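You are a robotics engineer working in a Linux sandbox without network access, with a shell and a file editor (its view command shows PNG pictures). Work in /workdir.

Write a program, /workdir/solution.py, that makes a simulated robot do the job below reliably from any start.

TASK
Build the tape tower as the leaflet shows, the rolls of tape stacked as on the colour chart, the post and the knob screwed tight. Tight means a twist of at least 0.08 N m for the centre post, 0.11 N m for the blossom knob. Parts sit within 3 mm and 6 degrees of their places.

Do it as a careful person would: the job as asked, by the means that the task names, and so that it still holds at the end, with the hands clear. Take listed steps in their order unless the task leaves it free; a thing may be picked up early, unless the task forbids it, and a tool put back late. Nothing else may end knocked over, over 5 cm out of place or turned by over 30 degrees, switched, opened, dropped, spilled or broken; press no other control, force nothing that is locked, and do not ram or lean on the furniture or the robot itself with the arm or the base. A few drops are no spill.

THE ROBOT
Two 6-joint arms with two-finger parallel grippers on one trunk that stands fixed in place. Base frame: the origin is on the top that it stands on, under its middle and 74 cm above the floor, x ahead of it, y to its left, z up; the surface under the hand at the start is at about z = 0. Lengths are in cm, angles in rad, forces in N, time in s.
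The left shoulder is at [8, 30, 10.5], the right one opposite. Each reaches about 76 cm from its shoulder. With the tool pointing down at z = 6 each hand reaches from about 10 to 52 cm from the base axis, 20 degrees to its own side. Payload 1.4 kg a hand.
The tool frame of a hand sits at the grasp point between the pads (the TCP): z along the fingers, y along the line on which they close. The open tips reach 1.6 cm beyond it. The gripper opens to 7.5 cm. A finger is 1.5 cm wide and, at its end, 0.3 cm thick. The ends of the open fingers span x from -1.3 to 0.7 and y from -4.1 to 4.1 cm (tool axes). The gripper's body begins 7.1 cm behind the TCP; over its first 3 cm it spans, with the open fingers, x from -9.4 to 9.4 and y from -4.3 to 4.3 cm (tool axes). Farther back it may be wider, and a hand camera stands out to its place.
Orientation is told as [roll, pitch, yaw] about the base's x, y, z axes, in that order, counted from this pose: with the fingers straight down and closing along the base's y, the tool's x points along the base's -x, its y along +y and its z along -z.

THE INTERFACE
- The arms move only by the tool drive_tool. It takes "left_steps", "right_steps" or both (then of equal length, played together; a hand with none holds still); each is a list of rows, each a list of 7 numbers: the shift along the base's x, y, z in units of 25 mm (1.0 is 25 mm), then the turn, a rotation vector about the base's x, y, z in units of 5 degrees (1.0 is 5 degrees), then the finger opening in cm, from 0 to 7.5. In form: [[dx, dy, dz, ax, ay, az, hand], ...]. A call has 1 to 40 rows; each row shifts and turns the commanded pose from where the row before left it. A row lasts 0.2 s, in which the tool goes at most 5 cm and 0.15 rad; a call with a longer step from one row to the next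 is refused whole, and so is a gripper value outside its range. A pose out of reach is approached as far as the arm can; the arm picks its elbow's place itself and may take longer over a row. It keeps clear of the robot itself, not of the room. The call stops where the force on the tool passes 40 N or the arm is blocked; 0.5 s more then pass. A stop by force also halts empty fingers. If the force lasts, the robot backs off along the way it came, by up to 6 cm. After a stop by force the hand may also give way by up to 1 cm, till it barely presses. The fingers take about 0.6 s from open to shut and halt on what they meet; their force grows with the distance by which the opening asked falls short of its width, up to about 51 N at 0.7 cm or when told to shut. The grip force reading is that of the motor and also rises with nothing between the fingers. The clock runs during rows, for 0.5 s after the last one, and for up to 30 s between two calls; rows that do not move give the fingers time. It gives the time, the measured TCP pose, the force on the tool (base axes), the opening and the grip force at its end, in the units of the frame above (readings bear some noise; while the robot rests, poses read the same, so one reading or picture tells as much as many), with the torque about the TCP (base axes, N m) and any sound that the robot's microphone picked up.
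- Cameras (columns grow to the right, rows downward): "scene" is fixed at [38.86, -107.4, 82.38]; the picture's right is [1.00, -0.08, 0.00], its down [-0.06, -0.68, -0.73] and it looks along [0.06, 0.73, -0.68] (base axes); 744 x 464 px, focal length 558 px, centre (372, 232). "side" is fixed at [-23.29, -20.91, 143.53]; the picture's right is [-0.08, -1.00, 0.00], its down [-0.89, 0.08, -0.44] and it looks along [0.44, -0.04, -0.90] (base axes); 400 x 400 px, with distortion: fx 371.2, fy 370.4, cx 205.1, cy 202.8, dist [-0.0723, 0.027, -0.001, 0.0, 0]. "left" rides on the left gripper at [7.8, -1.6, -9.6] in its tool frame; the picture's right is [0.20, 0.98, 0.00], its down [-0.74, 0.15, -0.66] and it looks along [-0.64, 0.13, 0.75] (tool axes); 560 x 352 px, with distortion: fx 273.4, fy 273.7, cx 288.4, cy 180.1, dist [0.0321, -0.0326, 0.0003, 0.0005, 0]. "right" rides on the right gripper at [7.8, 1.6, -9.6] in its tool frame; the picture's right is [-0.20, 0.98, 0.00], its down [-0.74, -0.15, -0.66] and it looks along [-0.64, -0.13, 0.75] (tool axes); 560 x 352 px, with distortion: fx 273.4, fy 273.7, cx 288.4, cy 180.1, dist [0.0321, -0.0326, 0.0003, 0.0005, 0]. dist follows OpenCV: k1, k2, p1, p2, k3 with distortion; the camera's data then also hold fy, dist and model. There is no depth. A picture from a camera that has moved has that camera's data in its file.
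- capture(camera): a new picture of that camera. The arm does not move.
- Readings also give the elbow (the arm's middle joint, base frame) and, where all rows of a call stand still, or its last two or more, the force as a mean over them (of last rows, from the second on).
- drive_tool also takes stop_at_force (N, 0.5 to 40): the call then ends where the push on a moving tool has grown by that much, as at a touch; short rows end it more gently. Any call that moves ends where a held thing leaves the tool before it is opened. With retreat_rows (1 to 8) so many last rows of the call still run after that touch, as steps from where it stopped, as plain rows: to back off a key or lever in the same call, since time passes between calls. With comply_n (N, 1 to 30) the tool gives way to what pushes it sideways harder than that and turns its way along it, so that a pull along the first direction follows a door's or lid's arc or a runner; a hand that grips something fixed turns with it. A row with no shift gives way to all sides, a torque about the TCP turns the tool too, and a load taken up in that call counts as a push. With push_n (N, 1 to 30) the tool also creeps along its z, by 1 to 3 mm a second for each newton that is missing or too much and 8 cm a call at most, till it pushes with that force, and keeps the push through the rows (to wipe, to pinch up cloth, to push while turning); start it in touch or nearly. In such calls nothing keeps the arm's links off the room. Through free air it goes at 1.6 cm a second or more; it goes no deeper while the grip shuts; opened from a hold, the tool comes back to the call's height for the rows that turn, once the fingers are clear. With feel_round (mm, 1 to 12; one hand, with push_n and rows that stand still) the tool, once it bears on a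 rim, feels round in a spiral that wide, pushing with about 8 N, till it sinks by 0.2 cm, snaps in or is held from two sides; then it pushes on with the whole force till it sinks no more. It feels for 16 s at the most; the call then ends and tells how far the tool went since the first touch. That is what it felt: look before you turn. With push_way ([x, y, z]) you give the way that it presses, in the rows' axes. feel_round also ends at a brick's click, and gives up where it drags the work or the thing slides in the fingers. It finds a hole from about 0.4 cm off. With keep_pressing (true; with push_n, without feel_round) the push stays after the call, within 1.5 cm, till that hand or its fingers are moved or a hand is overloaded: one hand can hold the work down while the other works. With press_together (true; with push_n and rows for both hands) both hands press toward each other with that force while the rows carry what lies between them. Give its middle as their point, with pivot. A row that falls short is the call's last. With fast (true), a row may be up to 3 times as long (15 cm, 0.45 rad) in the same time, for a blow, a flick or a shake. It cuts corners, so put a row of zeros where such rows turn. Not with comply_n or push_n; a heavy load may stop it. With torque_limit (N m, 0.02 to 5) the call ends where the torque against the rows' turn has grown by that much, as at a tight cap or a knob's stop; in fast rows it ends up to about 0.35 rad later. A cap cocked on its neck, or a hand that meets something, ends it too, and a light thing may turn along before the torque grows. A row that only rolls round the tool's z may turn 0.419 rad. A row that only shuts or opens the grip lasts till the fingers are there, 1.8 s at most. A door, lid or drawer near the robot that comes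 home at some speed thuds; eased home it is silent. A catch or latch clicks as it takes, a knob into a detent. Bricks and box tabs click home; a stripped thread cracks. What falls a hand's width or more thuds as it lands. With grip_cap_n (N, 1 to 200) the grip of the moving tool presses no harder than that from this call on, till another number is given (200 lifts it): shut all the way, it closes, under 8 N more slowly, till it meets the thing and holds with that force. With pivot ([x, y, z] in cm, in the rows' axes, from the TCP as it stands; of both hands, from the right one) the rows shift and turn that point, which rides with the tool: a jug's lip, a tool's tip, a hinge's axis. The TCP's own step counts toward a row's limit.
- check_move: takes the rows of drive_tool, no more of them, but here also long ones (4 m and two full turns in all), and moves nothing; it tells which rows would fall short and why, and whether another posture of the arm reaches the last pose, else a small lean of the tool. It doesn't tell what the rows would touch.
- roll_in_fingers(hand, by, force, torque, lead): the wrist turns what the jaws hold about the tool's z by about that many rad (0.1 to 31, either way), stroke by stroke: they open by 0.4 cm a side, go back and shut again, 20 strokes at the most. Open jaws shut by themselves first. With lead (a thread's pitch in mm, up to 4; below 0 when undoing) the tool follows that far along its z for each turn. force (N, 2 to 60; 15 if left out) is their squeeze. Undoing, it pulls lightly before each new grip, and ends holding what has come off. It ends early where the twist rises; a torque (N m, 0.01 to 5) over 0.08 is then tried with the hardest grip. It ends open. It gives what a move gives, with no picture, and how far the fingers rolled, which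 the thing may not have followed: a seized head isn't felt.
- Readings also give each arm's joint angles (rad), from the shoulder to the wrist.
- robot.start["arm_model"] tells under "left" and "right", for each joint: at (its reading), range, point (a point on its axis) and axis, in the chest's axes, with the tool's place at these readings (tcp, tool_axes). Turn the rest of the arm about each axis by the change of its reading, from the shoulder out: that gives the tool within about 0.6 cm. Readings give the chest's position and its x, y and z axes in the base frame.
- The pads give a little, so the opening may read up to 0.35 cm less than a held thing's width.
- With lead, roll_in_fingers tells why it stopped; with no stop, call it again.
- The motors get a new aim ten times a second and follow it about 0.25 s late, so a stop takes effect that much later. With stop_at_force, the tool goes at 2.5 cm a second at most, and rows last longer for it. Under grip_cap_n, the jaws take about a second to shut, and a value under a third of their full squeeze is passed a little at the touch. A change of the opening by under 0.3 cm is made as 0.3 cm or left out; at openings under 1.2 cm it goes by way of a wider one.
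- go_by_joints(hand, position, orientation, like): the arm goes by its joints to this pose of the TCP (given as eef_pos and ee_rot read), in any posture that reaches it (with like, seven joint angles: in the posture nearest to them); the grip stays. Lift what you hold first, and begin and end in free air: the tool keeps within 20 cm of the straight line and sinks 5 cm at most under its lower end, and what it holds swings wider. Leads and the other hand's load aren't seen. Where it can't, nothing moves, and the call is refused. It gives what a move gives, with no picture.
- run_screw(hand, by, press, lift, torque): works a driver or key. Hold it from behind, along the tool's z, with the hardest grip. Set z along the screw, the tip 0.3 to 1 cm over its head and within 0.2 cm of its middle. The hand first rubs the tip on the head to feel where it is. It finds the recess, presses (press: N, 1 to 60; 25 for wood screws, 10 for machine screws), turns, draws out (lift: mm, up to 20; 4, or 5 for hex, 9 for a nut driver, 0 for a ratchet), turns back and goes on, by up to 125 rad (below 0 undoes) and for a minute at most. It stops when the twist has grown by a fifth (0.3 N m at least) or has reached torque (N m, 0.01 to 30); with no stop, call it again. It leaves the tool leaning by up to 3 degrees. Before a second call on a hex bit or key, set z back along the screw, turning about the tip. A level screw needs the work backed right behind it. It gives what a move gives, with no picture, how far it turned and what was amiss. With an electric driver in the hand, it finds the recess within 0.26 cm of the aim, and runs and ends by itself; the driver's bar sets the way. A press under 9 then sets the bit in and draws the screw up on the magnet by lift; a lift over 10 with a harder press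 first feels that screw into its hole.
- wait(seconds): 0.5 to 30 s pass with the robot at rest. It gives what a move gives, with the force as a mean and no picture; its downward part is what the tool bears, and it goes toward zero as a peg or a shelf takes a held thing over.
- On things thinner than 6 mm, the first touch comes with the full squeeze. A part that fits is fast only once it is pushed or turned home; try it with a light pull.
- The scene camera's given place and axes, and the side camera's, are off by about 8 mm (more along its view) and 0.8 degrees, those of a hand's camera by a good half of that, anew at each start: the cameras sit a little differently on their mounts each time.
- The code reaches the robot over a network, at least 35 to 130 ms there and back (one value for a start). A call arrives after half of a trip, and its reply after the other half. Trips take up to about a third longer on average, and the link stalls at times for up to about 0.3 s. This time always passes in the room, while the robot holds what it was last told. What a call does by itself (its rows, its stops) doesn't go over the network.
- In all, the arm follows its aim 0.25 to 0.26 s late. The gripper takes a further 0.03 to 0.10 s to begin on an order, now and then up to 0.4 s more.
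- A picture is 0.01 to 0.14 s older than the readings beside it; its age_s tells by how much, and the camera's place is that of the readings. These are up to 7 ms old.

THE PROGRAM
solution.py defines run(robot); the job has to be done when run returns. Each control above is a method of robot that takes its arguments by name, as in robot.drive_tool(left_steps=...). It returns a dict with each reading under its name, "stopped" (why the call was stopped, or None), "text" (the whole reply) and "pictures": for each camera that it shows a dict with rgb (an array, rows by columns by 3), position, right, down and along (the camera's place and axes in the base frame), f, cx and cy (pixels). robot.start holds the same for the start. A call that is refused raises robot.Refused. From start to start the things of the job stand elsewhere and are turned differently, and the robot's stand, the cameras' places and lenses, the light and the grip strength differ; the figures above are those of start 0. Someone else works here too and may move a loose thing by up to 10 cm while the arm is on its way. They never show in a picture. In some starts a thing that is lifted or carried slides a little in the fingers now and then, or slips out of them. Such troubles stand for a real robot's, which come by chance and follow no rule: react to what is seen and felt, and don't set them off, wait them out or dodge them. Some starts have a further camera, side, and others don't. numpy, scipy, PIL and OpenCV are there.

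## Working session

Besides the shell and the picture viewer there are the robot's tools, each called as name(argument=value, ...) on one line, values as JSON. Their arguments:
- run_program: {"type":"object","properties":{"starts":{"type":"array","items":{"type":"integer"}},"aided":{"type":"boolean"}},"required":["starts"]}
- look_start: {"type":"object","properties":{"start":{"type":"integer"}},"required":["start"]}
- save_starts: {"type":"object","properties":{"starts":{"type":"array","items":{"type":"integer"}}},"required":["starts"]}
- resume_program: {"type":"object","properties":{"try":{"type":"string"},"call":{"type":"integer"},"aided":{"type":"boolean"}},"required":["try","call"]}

Start 0 reads:
time: 0.0
left_eef_pos: [30.41, 29.74, 14.73]
left_ee_rot: [-0.004, 0.026, 0.0]
left_force: [0.2, -0.1, -0.1]
left_torque: [0.01, 0.0, 0.0]
left_width: 7.5
left_finger_force: 0.1
left_joint angles: [0.007, 0.087, 0.0, 1.651, 1.429, 1.567, 0.007]
left_elbow: [10.3, 30.01, 36.81]
right_eef_pos: [39.77, -29.7, 12.05]
right_ee_rot: [0.004, 0.031, -0.002]
right_force: [-0.3, 0.8, -0.9]
right_torque: [0.0, -0.01, -0.04]
right_width: 7.5
right_finger_force: 0.1
right_joint angles: [0.005, 0.461, 0.0, 1.279, 1.431, 1.567, 0.007]
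right_elbow: [19.79, -29.9, 34.09]
chest position: [0.01, 0.01, 10.51]
chest axes: [[1.0, 0.0, 0.0], [0.0, 1.0, 0.0], [0.0, 0.0, 1.0]]
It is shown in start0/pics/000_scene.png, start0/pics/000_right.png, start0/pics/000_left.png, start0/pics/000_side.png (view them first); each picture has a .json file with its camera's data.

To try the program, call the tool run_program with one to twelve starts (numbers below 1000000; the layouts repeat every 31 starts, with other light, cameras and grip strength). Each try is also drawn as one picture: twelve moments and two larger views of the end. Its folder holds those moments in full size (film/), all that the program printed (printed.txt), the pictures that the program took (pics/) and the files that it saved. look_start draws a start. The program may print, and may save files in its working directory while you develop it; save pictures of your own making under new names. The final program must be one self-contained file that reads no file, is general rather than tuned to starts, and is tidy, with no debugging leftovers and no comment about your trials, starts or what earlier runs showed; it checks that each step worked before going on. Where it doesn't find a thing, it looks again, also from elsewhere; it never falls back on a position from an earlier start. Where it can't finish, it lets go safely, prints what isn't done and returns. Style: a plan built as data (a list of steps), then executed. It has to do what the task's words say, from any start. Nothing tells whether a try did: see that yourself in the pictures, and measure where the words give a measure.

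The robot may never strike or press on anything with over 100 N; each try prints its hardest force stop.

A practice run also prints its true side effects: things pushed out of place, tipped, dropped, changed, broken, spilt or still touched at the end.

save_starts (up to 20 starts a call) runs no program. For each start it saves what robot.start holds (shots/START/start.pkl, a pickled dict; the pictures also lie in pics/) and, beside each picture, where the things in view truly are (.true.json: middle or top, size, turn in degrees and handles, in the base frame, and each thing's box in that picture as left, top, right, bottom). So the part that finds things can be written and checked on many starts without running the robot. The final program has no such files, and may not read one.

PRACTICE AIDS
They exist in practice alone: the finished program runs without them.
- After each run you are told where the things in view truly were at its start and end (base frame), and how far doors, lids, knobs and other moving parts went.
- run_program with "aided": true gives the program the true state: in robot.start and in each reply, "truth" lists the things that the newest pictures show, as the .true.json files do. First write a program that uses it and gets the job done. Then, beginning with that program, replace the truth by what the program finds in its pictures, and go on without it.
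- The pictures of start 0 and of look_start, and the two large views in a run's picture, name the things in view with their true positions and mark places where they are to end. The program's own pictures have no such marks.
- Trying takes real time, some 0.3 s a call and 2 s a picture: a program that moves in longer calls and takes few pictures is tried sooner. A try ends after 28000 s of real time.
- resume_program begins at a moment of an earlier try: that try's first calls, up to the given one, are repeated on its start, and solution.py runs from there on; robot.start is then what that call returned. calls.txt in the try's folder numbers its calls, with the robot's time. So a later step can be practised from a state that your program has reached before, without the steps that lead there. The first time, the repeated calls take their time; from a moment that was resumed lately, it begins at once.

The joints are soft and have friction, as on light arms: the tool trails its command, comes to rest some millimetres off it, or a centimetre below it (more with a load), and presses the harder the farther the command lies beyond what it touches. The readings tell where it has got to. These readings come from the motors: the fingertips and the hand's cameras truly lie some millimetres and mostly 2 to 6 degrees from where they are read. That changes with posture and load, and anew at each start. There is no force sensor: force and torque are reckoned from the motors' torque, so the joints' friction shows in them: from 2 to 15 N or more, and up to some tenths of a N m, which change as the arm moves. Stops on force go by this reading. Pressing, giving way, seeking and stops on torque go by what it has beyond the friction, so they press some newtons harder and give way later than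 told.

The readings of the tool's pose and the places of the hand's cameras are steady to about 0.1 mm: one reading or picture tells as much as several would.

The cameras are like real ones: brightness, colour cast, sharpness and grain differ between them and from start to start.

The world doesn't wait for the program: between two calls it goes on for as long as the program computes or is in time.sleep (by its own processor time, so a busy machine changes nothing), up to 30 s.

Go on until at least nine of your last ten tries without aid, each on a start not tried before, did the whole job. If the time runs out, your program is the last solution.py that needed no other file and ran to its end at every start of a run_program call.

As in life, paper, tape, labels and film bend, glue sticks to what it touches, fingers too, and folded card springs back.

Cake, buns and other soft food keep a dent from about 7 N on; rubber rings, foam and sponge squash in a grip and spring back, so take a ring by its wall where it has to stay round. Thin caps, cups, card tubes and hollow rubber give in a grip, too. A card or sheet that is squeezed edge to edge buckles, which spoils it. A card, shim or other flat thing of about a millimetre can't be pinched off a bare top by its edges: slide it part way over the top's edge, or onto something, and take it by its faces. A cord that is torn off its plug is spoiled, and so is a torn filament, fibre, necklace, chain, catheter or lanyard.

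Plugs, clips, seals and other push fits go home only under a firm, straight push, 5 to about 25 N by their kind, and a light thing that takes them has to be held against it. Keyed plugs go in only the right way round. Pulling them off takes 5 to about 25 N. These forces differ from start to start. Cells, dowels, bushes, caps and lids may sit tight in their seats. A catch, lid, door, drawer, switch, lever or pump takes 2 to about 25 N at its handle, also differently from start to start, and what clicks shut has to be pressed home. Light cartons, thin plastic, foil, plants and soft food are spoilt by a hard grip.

```bash
cd /workdir; ls -laR . | head -60; for f in start0/pics/*.json; do echo $f; cat $f; echo; done; nproc; free -g; python3 -c "import cv2, scipy, numpy; print(cv2.__version__, scipy.__version__, numpy.__version__)"
```

```text
.:
total 16
drwxr-xr-x  4 agent agent 4096 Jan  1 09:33 .
drwxr-xr-x 22 root  root  4096 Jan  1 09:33 ..
drwxr-xr-x  2 agent agent 4096 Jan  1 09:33 pics
drwxr-xr-x  3 agent agent 4096 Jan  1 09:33 start0

./pics:
total 8
drwxr-xr-x 2 agent agent 4096 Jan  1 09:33 .
drwxr-xr-x 4 agent agent 4096 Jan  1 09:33 ..

./start0:
total 12
drwxr-xr-x 3 agent agent 4096 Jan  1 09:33 .
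drwxr-xr-x 4 agent agent 4096 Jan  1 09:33 ..
drwxr-xr-x 2 agent agent 4096 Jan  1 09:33 pics

./start0/pics:
total 1228
drwxr-xr-x 2 agent agent   4096 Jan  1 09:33 .
drwxr-xr-x 3 agent agent   4096 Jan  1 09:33 ..
-rw-r--r-- 1 agent agent    271 Jan  1  1970 000_left.json
-rw-r--r-- 1 agent agent 207163 Jan  1  1970 000_left.png
-rw-r--r-- 1 agent agent    274 Jan  1  1970 000_right.json
-rw-r--r-- 1 agent agent 276781 Jan  1  1970 000_right.png
-rw-r--r-- 1 agent agent    194 Jan  1  1970 000_scene.json
-rw-r--r-- 1 agent agent 503441 Jan  1  1970 000_scene.png
-rw-r--r-- 1 agent agent    273 Jan  1  1970 000_side.json
-rw-r--r-- 1 agent agent 241374 Jan  1  1970 000_side.png
start0/pics/000_left.json
{"position": [22.86, 28.18, 24.53], "right": [-0.2019, 0.9794, 0.002], "down": [0.7549, 0.1542, 0.6375], "along": [0.624, 0.1303, -0.7705], "f": 273.4, "cx": 288.4, "cy": 180.1, "fy": 273.7, "dist": [0.0321, -0.0326, 0.0003, 0.0005, 0], "model": "radial", "age_s": 0.037}
start0/pics/000_right.json
{"position": [32.26, -28.09, 21.98], "right": [0.205, 0.9788, -0.0026], "down": [0.7577, -0.157, 0.6334], "along": [0.6195, -0.1319, -0.7738], "f": 273.4, "cx": 288.4, "cy": 180.1, "fy": 273.7, "dist": [0.0321, -0.0326, 0.0003, 0.0005, 0], "model": "radial", "age_s": 0.018}
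start0/pics/000_scene.json
{"position": [38.86, -107.4, 82.38], "right": [0.9965, -0.0833, 0.0], "down": [-0.057, -0.6816, -0.7295], "along": [0.0608, 0.727, -0.6839], "f": 557.5, "cx": 372.0, "cy": 232.0, "age_s": 0.099}
start0/pics/000_side.json
{"position": [-23.29, -20.91, 143.53], "right": [-0.0842, -0.9964, 0.0], "down": [-0.8941, 0.0756, -0.4414], "along": [0.4398, -0.0372, -0.8973], "f": 371.2, "cx": 205.1, "cy": 202.8, "fy": 370.4, "dist": [-0.0723, 0.027, -0.001, 0.0, 0], "model": "radial", "age_s": 0.093}
2
               total        used        free      shared  buff/cache   available
Mem:               3           0           3           0           0           3
Swap:              0           0           0
4.12.0 1.16.1 2.3.5
```

View /workdir/start0/pics/000_scene.png

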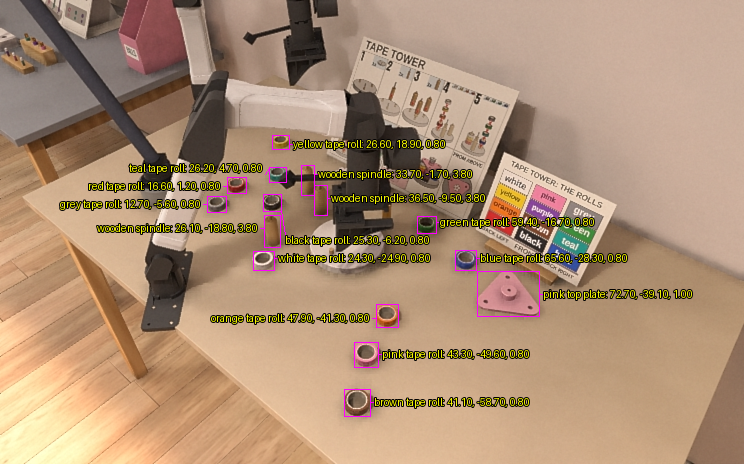

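View /workdir/start0/pics/000_right.png

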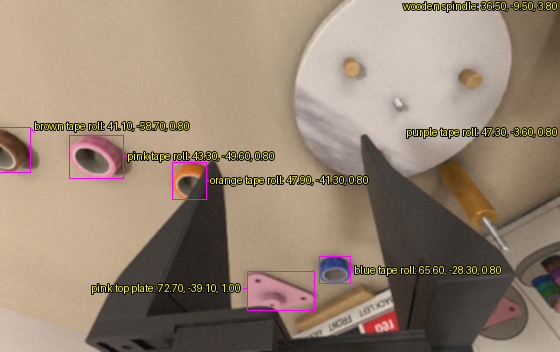

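View /workdir/start0/pics/000_left.png

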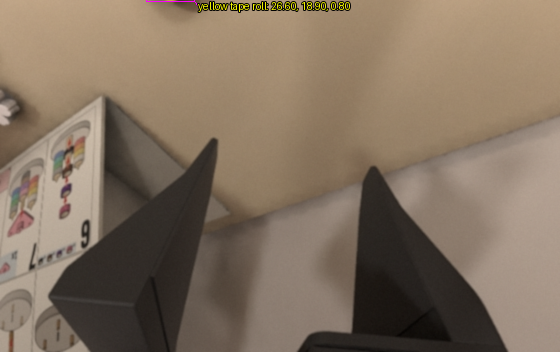

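View /workdir/start0/pics/000_side.png

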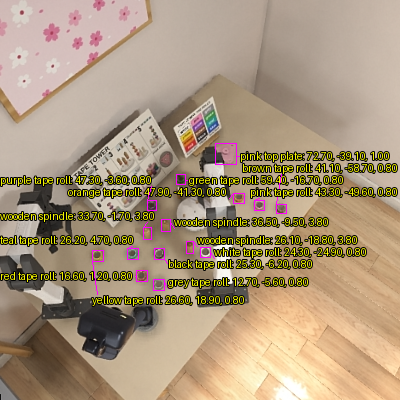

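save_starts(starts=[0,1,2,3,4,5,6,7,8,9,10,11,12,13,14,15,16,17,18,19])

```text
shots/0: start.pkl, pics/000_scene.true.json, pics/000_right.true.json, pics/000_left.true.json, pics/000_side.true.json
shots/1: start.pkl, pics/000_scene.true.json, pics/000_right.true.json, pics/000_left.true.json, pics/000_side.true.json
shots/2: start.pkl, pics/000_scene.true.json, pics/000_right.true.json, pics/000_left.true.json, pics/000_side.true.json
shots/3: start.pkl, pics/000_scene.true.json, pics/000_right.true.json, pics/000_left.true.json, pics/000_side.true.json
shots/4: start.pkl, pics/000_scene.true.json, pics/000_right.true.json, pics/000_left.true.json, pics/000_side.true.json
shots/5: start.pkl, pics/000_scene.true.json, pics/000_right.true.json, pics/000_left.true.json, pics/000_side.true.json
shots/6: start.pkl, pics/000_scene.true.json, pics/000_right.true.json, pics/000_left.true.json, pics/000_side.true.json
shots/7: start.pkl, pics/000_scene.true.json, pics/000_right.true.json, pics/000_left.true.json, pics/000_side.true.json
shots/8: start.pkl, pics/000_scene.true.json, pics/000_right.true.json, pics/000_left.true.json, pics/000_side.true.json
shots/9: start.pkl, pics/000_scene.true.json, pics/000_right.true.json, pics/000_left.true.json, pics/000_side.true.json
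shots/10: start.pkl, pics/000_scene.true.json, pics/000_right.true.json, pics/000_left.true.json, pics/000_side.true.json
shots/11: start.pkl, pics/000_scene.true.json, pics/000_right.true.json, pics/000_left.true.json, pics/000_side.true.json
shots/12: start.pkl, pics/000_scene.true.json, pics/000_right.true.json, pics/000_left.true.json, pics/000_side.true.json
shots/13: start.pkl, pics/000_scene.true.json, pics/000_right.true.json, pics/000_left.true.json, pics/000_side.true.json
shots/14: start.pkl, pics/000_scene.true.json, pics/000_right.true.json, pics/000_left.true.json, pics/000_side.true.json
shots/15: start.pkl, pics/000_scene.true.json, pics/000_right.true.json, pics/000_left.true.json, pics/000_side.true.json
shots/16: start.pkl, pics/000_scene.true.json, pics/000_right.true.json, pics/000_left.true.json, pics/000_side.true.json
shots/17: start.pkl, pics/000_scene.true.json, pics/000_right.true.json, pics/000_left.true.json, pics/000_side.true.json
shots/18: start.pkl, pics/000_scene.true.json, pics/000_right.true.json, pics/000_left.true.json, pics/000_side.true.json
shots/19: start.pkl, pics/000_scene.true.json, pics/000_right.true.json, pics/000_left.true.json, pics/000_side.true.json
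```

```bash
cd /workdir; ls -R shots/0; cat shots/0/pics/000_scene.true.json; echo; cat shots/0/pics/000_right.true.json; python3 -c "
import pickle
d=pickle.load(open('shots/0/start.pkl','rb'))
for k,v in d.items():
    if k=='pictures':
        for c,p in v.items(): print(c,{a:(b if a!='rgb' else b.shape) for a,b in p.items()})
    else: print(k,':',v)
"
```

```text
shots/0:
pics
start.pkl

shots/0/pics:
000_left.json
000_left.png
000_left.true.json
000_right.json
000_right.png
000_right.true.json
000_scene.json
000_scene.png
000_scene.true.json
000_side.json
000_side.png
000_side.true.json
{"time_s": 0.0, "things": [{"name": "wooden spindle", "centre": [33.7, -1.7, 3.8], "size": [2.7, 2.7, 7.5], "yaw": 128.0, "tilt": 0, "foot_top_z": [0.0, 7.5], "box": [301, 165, 314, 195]}, {"name": "wooden spindle", "centre": [26.1, -18.8, 3.8], "size": [2.7, 2.7, 7.5], "yaw": 13.0, "tilt": 0, "foot_top_z": [0.0, 7.5], "box": [264, 215, 280, 247]}, {"name": "wooden spindle", "centre": [36.5, -9.5, 3.8], "size": [2.7, 2.7, 7.5], "yaw": -79.0, "tilt": 0, "foot_top_z": [0.0, 7.5], "box": [314, 185, 327, 215]}, {"name": "red tape roll", "centre": [16.6, 1.2, 0.8], "size": [4.1, 4.1, 1.5], "yaw": -29.0, "tilt": 0, "foot_top_z": [0.0, 1.5], "box": [227, 177, 246, 193]}, {"name": "orange tape roll", "centre": [47.9, -41.3, 0.8], "size": [4.1, 4.1, 1.5], "yaw": 20.0, "tilt": 0, "foot_top_z": [0.0, 1.5], "box": [376, 304, 398, 327]}, {"name": "yellow tape roll", "centre": [26.6, 18.9, 0.8], "size": [4.1, 4.1, 1.5], "yaw": -113.0, "tilt": 0, "foot_top_z": [0.0, 1.5], "box": [272, 135, 289, 149]}, {"name": "white tape roll", "centre": [24.3, -24.9, 0.8], "size": [4.1, 4.1, 1.5], "yaw": -140.0, "tilt": 0, "foot_top_z": [0.0, 1.5], "box": [253, 251, 274, 270]}, {"name": "blue tape roll", "centre":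 [65.6, -28.3, 0.8], "size": [4.1, 4.1, 1.5], "yaw": 90.0, "tilt": 0, "foot_top_z": [0.0, 1.5], "box": [455, 250, 476, 270]}, {"name": "teal tape roll", "centre": [26.2, 4.7, 0.8], "size": [4.1, 4.1, 1.5], "yaw": -7.0, "tilt": 0, "foot_top_z": [0.0, 1.5], "box": [269, 167, 286, 182]}, {"name": "green tape roll", "centre": [59.4, -16.7, 0.8], "size": [4.1, 4.1, 1.5], "yaw": -130.0, "tilt": 0, "foot_top_z": [0.0, 1.5], "box": [417, 216, 436, 233]}, {"name": "grey tape roll", "centre": [12.7, -5.6, 0.8], "size": [4.1, 4.1, 1.5], "yaw": -140.0, "tilt": 0, "foot_top_z": [0.0, 1.5], "box": [207, 196, 226, 212]}, {"name": "black tape roll", "centre": [25.3, -6.2, 0.8], "size": [4.1, 4.1, 1.5], "yaw": 47.0, "tilt": 0, "foot_top_z": [0.0, 1.5], "box": [263, 194, 281, 211]}, {"name": "brown tape roll", "centre": [41.1, -58.7, 0.8], "size": [4.1, 4.1, 1.5], "yaw": -61.0, "tilt": 0, "foot_top_z": [0.0, 1.5], "box": [344, 389, 370, 416]}, {"name": "purple tape roll", "centre": [47.3, -3.6, 0.8], "size": [4.1, 4.1, 1.5], "yaw": 106.0, "tilt": 0, "foot_top_z": [0.0, 1.5]}, {"name": "pink tape roll", "centre": [43.3, -49.6, 0.8], "size": [4.1, 4.1, 1.5], "yaw": 124.0, "tilt": 0, "foot_top_z": [0.0, 1.5], "box": [354, 342, 378, 367]}, {"name": "pink top plate", "centre": [72.7, -39.1, 1.0], "size": [11.7, 10.6, 2.0], "yaw": 45.0, "tilt": 0, "foot_top_z": [0.0, 2.0], "box": [477, 271, 539, 316]}]}
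{"time_s": 0.0, "things": [{"name": "wooden spindle", "centre": [33.7, -1.7, 3.8], "size": [2.7, 2.7, 7.5], "yaw": 128.0, "tilt": 0, "foot_top_z": [0.0, 7.5]}, {"name": "wooden spindle", "centre": [26.1, -18.8, 3.8], "size": [2.7, 2.7, 7.5], "yaw": 13.0, "tilt": 0, "foot_top_z": [0.0, 7.5]}, {"name": "wooden spindle", "centre": [36.5, -9.5, 3.8], "size": [2.7, 2.7, 7.5], "yaw": -79.0, "tilt": 0, "foot_top_z": [0.0, 7.5], "box": [560, -5, 583, 17]}, {"name": "red tape roll", "centre": [16.6, 1.2, 0.8], "size": [4.1, 4.1, 1.5], "yaw": -29.0, "tilt": 0, "foot_top_z": [0.0, 1.5]}, {"name": "orange tape roll", "centre": [47.9, -41.3, 0.8], "size": [4.1, 4.1, 1.5], "yaw": 20.0, "tilt": 0, "foot_top_z": [0.0, 1.5], "box": [172, 162, 206, 199]}, {"name": "yellow tape roll", "centre": [26.6, 18.9, 0.8], "size": [4.1, 4.1, 1.5], "yaw": -113.0, "tilt": 0, "foot_top_z": [0.0, 1.5]}, {"name": "white tape roll", "centre": [24.3, -24.9, 0.8], "size": [4.1, 4.1, 1.5], "yaw": -140.0, "tilt": 0, "foot_top_z": [0.0, 1.5]}, {"name": "blue tape roll", "centre": [65.6, -28.3, 0.8], "size": [4.1, 4.1, 1.5], "yaw": 90.0, "tilt": 0, "foot_top_z": [0.0, 1.5], "box": [319, 256, 350, 283]}, {"name": "teal tape roll", "centre": [26.2, 4.7, 0.8], "size": [4.1, 4.1, 1.5], "yaw": -7.0, "tilt": 0, "foot_top_z": [0.0, 1.5]}, {"name": "green tape roll", "centre": [59.4, -16.7, 0.8], "size": [4.1, 4.1, 1.5], "yaw": -130.0, "tilt": 0, "foot_top_z": [0.0, 1.5]}, {"name": "grey tape roll", "centre": [12.7, -5.6, 0.8], "size": [4.1, 4.1, 1.5], "yaw": -140.0, "tilt": 0, "foot_top_z": [0.0, 1.5]}, {"name": "black tape roll", "centre": [25.3, -6.2, 0.8], "size": [4.1, 4.1, 1.5], "yaw": 47.0, "tilt": 0, "foot_top_z": [0.0, 1.5]}, {"name": "brown tape roll", "centre": [41.1, -58.7, 0.8], "size": [4.1, 4.1, 1.5], "yaw":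 -61.0, "tilt": 0, "foot_top_z": [0.0, 1.5], "box": [-12, 127, 30, 172]}, {"name": "purple tape roll", "centre": [47.3, -3.6, 0.8], "size": [4.1, 4.1, 1.5], "yaw": 106.0, "tilt": 0, "foot_top_z": [0.0, 1.5], "box": [575, 112, 589, 147]}, {"name": "pink tape roll", "centre": [43.3, -49.6, 0.8], "size": [4.1, 4.1, 1.5], "yaw": 124.0, "tilt": 0, "foot_top_z": [0.0, 1.5], "box": [69, 135, 123, 178]}, {"name": "pink top plate", "centre": [72.7, -39.1, 1.0], "size": [11.7, 10.6, 2.0], "yaw": 45.0, "tilt": 0, "foot_top_z": [0.0, 2.0], "box": [247, 271, 314, 310]}]}stopped : None
text : time: 0.0
left_eef_pos: [30.41, 29.74, 14.73]
left_ee_rot: [-0.004, 0.026, 0.0]
left_force: [0.2, -0.1, -0.1]
left_torque: [0.01, 0.0, 0.0]
left_width: 7.5
left_finger_force: 0.1
left_joint angles: [0.007, 0.087, 0.0, 1.651, 1.429, 1.567, 0.007]
left_elbow: [10.3, 30.01, 36.81]
right_eef_pos: [39.77, -29.7, 12.05]
right_ee_rot: [0.004, 0.031, -0.002]
right_force: [-0.3, 0.8, -0.9]
right_torque: [0.0, -0.01, -0.04]
right_width: 7.5
right_finger_force: 0.1
right_joint angles: [0.005, 0.461, 0.0, 1.279, 1.431, 1.567, 0.007]
right_elbow: [19.79, -29.9, 34.09]
chest position: [0.01, 0.01, 10.51]
chest axes: [[1.0, 0.0, 0.0], [0.0, 1.0, 0.0], [0.0, 0.0, 1.0]]
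time : 0.0
left_eef_pos : [30.41, 29.74, 14.73]
left_ee_rot : [-0.004, 0.026, 0.0]
left_force : [0.2, -0.1, -0.1]
left_torque : [0.01, 0.0, 0.0]
left_width : 7.5
left_finger_force : 0.1
left_joint angles : [0.007, 0.087, 0.0, 1.651, 1.429, 1.567, 0.007]
left_elbow : [10.3, 30.01, 36.81]
right_eef_pos : [39.77, -29.7, 12.05]
right_ee_rot : [0.004, 0.031, -0.002]
right_force : [-0.3, 0.8, -0.9]
right_torque : [0.0, -0.01, -0.04]
right_width : 7.5
right_finger_force : 0.1
right_joint angles : [0.005, 0.461, 0.0, 1.279, 1.431, 1.567, 0.007]
right_elbow : [19.79, -29.9, 34.09]
chest position : [0.01, 0.01, 10.51]
chest axes : [[1.0, 0.0, 0.0], [0.0, 1.0, 0.0], [0.0, 0.0, 1.0]]
scene {'position': array([  38.86, -107.4 ,   82.38]), 'right': array([ 0.9965, -0.0833,  0.    ]), 'down': array([-0.057 , -0.6816, -0.7295]), 'along': array([ 0.0608,  0.727 , -0.6839]), 'f': 557.5, 'cx': 372.0, 'cy': 232.0, 'age_s': 0.099, 'rgb': (464, 744, 3)}
right {'position': array([ 32.26, -28.09,  21.98]), 'right': array([ 0.205 ,  0.9788, -0.0026]), 'down': array([ 0.7577, -0.157 ,  0.6334]), 'along': array([ 0.6195, -0.1319, -0.7738]), 'f': 273.4, 'cx': 288.4, 'cy': 180.1, 'fy': 273.7, 'dist': array([ 0.0321, -0.0326,  0.0003,  0.0005,  0.    ]), 'model': 'radial', 'age_s': 0.018, 'rgb': (352, 560, 3)}
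left {'position': array([22.86, 28.18, 24.53]), 'right': array([-0.2019,  0.9794,  0.002 ]), 'down': array([0.7549, 0.1542, 0.6375]), 'along': array([ 0.624 ,  0.1303, -0.7705]), 'f': 273.4, 'cx': 288.4, 'cy': 180.1, 'fy': 273.7, 'dist': array([ 0.0321, -0.0326,  0.0003,  0.0005,  0.    ]), 'model': 'radial', 'age_s': 0.037, 'rgb': (352, 560, 3)}
side {'position': array([-23.29, -20.91, 143.53]), 'right': array([-0.0842, -0.9964,  0.    ]), 'down': array([-0.8941,  0.0756, -0.4414]), 'along': array([ 0.4398, -0.0372, -0.8973]), 'f': 371.2, 'cx': 205.1, 'cy': 202.8, 'fy': 370.4, 'dist': array([-0.0723,  0.027 , -0.001 ,  0.    ,  0.    ]), 'model': 'radial', 'age_s': 0.093, 'rgb': (400, 400, 3)}
arm_model : {'left': {'at': [0.00733, 0.08639, 0.0, 1.65178, 1.42925, 1.56783, 0.00698], 'range': [[-2.58309, 3.01942], [-1.53589, 2.05949], [0.0, 0.0], [0.03491, 3.05433], [-1.53589, 1.53589], [0.03491, 3.10669], [-2.05949, 2.05949]], 'point': [[6.0, 30.0, -4.09], [8.0, 29.98, 0.0], [8.0, 29.98, 0.0], [10.28, 29.97, 26.3], [35.44, 29.78, 28.14], [39.19, 29.75, 20.64], [35.15, 29.77, 17.21]], 'axis': [[0.0, 0.0, -1.0], [0.0074, 1.0, 0.0], [0.0, 0.0, 0.0], [0.0074, 1.0, 0.0], [0.0074, 1.0, 0.0], [0.9996, -0.0074, -0.0259], [0.0259, 0.0028, 0.9997]], 'slides': [False, False, False, False, False, False, False], 'tcp': [30.41, 29.74, 4.23], 'tool_axes': [[-0.9997, 0.0004, 0.0259], [0.0003, 1.0, -0.0028], [-0.0259, -0.0028, -0.9997]]}, 'right': {'at': [0.00593, 0.46147, 0.0, 1.27915, 1.43204, 1.56696, 0.0075], 'range': [[-2.58309, 3.01942], [-1.53589, 2.05949], [0.0, 0.0], [0.03491, 3.05433], [-1.53589, 1.53589], [0.03491, 3.10669], [-2.05949, 2.05949]], 'point': [[6.0, -30.0, -4.09], [8.0, -29.99, 0.0], [8.0, -29.99, 0.0], [19.75, -29.92, 23.64], [44.91, -29.77, 25.42], [48.63, -29.75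, 17.9], [44.58, -29.76, 14.49]], 'axis': [[0.0, 0.0, 1.0], [-0.006, 1.0, 0.0], [0.0, 0.0, 0.0], [-0.006, 1.0, 0.0], [-0.006, 1.0, 0.0], [-0.9995, -0.006, 0.0309], [-0.0309, 0.0037, -0.9995]], 'slides': [False, False, False, False, False, False, False], 'tcp': [39.77, -29.7, 1.54], 'tool_axes': [[-0.9995, 0.0015, 0.031], [0.0017, 1.0, 0.0036], [-0.0309, 0.0037, -0.9995]]}}
```

save_starts(starts=[20,21,22,23,24,25,26,27,28,29,30,31,32,33,34,35,36,37,38,39])

```text
shots/20: start.pkl, pics/000_scene.true.json, pics/000_right.true.json, pics/000_left.true.json, pics/000_side.true.json
shots/21: start.pkl, pics/000_scene.true.json, pics/000_right.true.json, pics/000_left.true.json, pics/000_side.true.json
shots/22: start.pkl, pics/000_scene.true.json, pics/000_right.true.json, pics/000_left.true.json, pics/000_side.true.json
shots/23: start.pkl, pics/000_scene.true.json, pics/000_right.true.json, pics/000_left.true.json, pics/000_side.true.json
shots/24: start.pkl, pics/000_scene.true.json, pics/000_right.true.json, pics/000_left.true.json, pics/000_side.true.json
shots/25: start.pkl, pics/000_scene.true.json, pics/000_right.true.json, pics/000_left.true.json, pics/000_side.true.json
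shots/26: start.pkl, pics/000_scene.true.json, pics/000_right.true.json, pics/000_left.true.json, pics/000_side.true.json
shots/27: start.pkl, pics/000_scene.true.json, pics/000_right.true.json, pics/000_left.true.json, pics/000_side.true.json
shots/28: start.pkl, pics/000_scene.true.json, pics/000_right.true.json, pics/000_left.true.json, pics/000_side.true.json
shots/29: start.pkl, pics/000_scene.true.json, pics/000_right.true.json, pics/000_left.true.json, pics/000_side.true.json
shots/30: start.pkl, pics/000_scene.true.json, pics/000_right.true.json, pics/000_left.true.json, pics/000_side.true.json
shots/31: start.pkl, pics/000_scene.true.json, pics/000_right.true.json, pics/000_left.true.json, pics/000_side.true.json
shots/32: start.pkl, pics/000_scene.true.json, pics/000_right.true.json, pics/000_left.true.json, pics/000_side.true.json
shots/33: start.pkl, pics/000_scene.true.json, pics/000_right.true.json, pics/000_left.true.json, pics/000_side.true.json
shots/34: start.pkl, pics/000_scene.true.json, pics/000_right.true.json, pics/000_left.true.json, pics/000_side.true.json
shots/35: start.pkl, pics/000_scene.true.json, pics/000_right.true.json, pics/000_left.true.json, pics/000_side.true.json
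shots/36: start.pkl, pics/000_scene.true.json, pics/000_right.true.json, pics/000_left.true.json, pics/000_side.true.json
shots/37: start.pkl, pics/000_scene.true.json, pics/000_right.true.json, pics/000_left.true.json, pics/000_side.true.json
shots/38: start.pkl, pics/000_scene.true.json, pics/000_right.true.json, pics/000_left.true.json, pics/000_side.true.json
shots/39: start.pkl, pics/000_scene.true.json, pics/000_right.true.json, pics/000_left.true.json, pics/000_side.true.json
```

```bash
cd /workdir; mkdir -p v; cat > mont.py <<'E'
import sys,pickle,cv2,numpy as np
def load(s): return pickle.load(open(f'/workdir/shots/{s}/start.pkl','rb'))
def grid(ims,cols):
    h=max(i.shape[0] for i in ims); w=max(i.shape[1] for i in ims)
    rows=(len(ims)+cols-1)//cols
    G=np.zeros((rows*h,cols*w,3),np.uint8)
    for k,i in enumerate(ims):
        G[(k//cols)*h:(k//cols)*h+i.shape[0],(k%cols)*w:(k%cols)*w+i.shape[1]]=i
    return G
def save(n,rgb): cv2.imwrite('/workdir/v/'+n,np.ascontiguousarray(rgb[...,::-1]))
E
python3 -c "
from mont import *
d=load(0)
save('a.png',cv2.resize(d['pictures']['scene']['rgb'],None,fx=2.4,fy=2.4,interpolation=cv2.INTER_CUBIC))
save('b.png',grid([load(s)['pictures']['scene']['rgb'] for s in range(1,7)],2))
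save('c.png',grid([load(s)['pictures']['scene']['rgb'] for s in range(7,13)],2))
"
```

```text
(no output)
```

View /workdir/v/a.png

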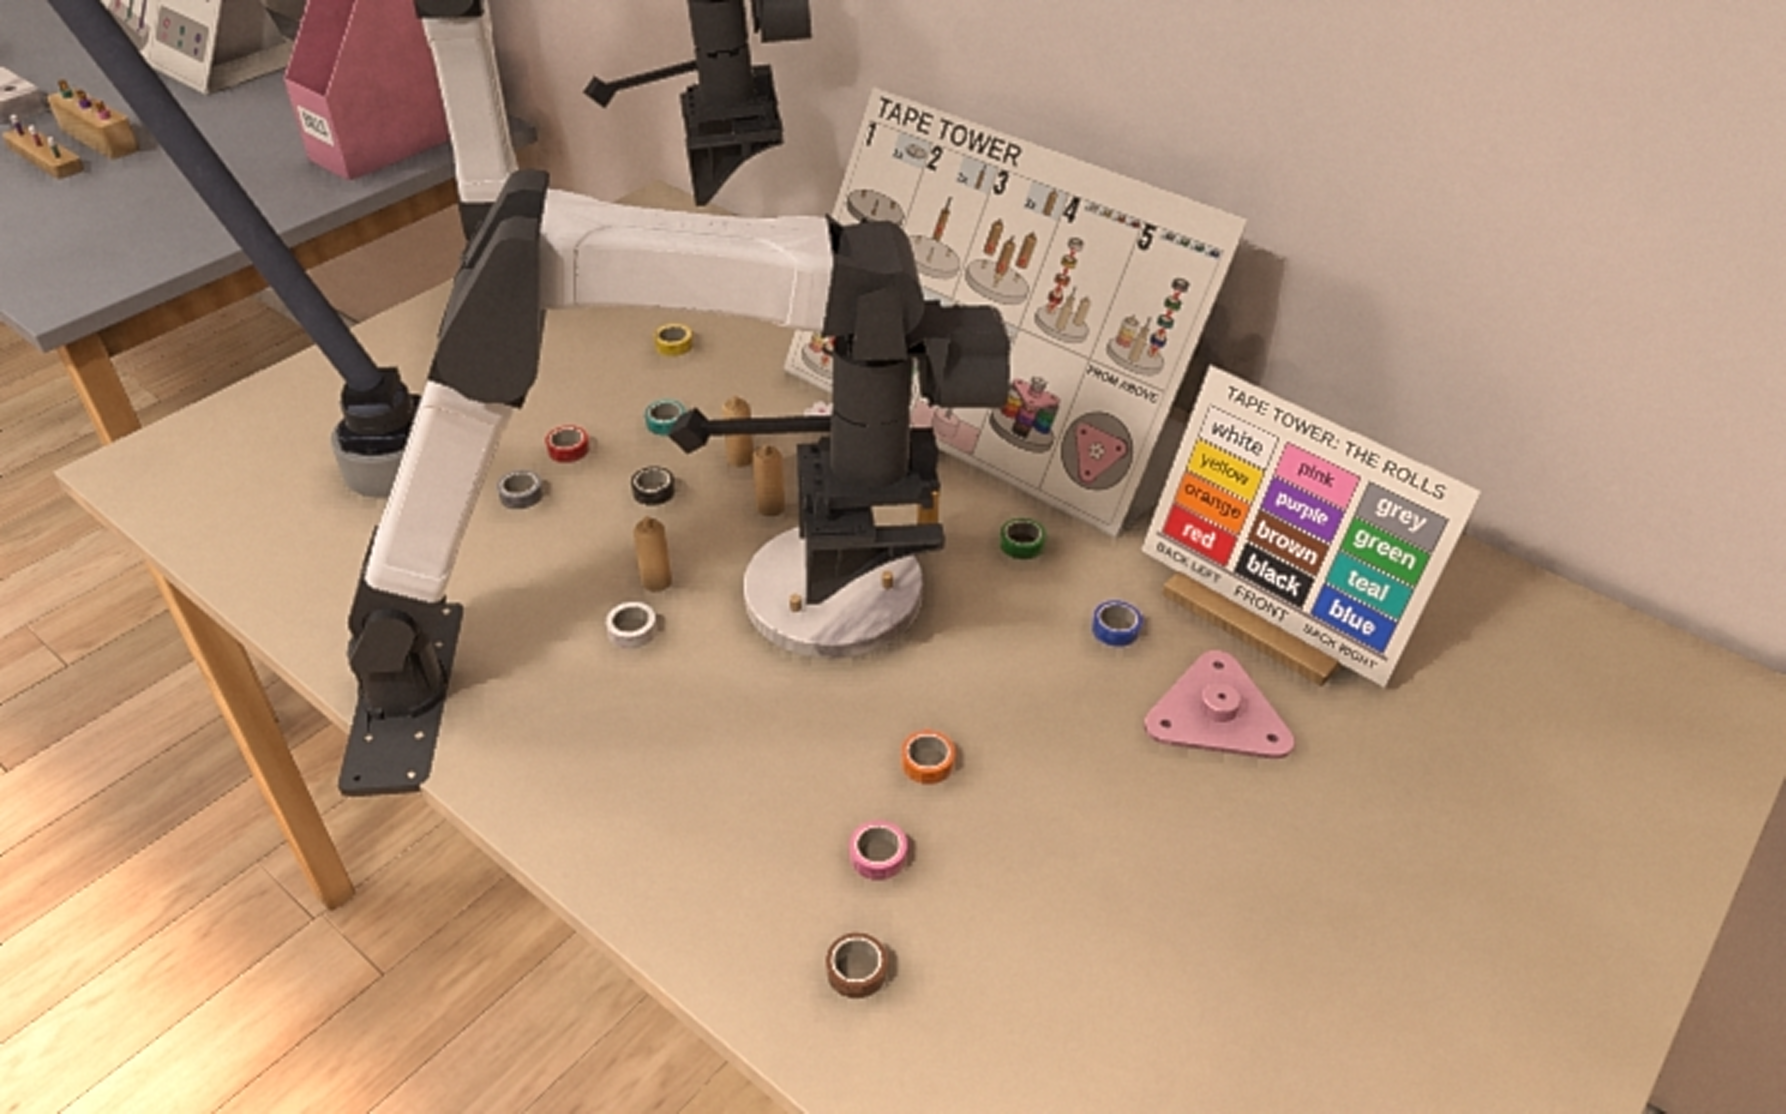

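View /workdir/v/b.png

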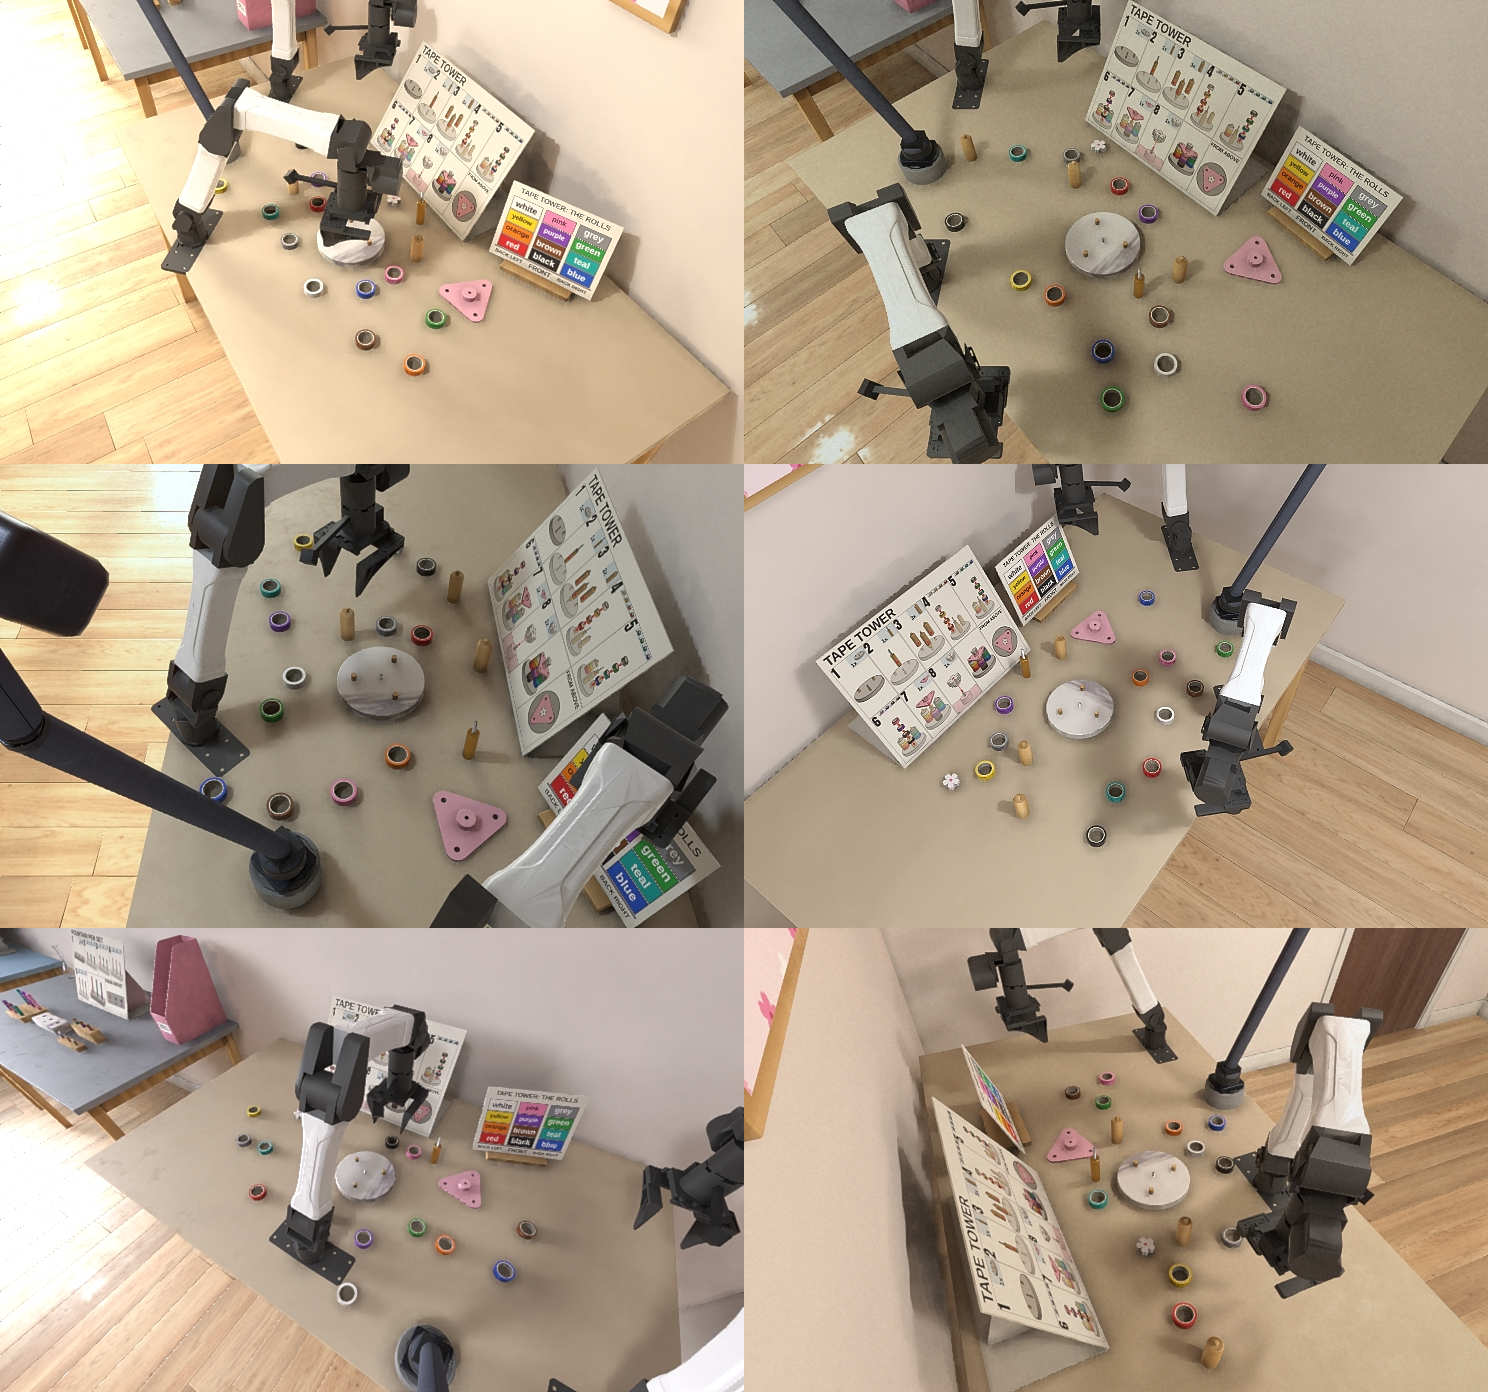

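```bash
cd /workdir; python3 -c "
from mont import *
save('d.png',grid([load(s)['pictures']['scene']['rgb'] for s in range(13,19)],2))
save('e.png',grid([load(s)['pictures']['scene']['rgb'] for s in range(19,25)],2))
save('f.png',grid([load(s)['pictures']['scene']['rgb'] for s in range(25,31)],2))
"
```

```text
(no output)
```

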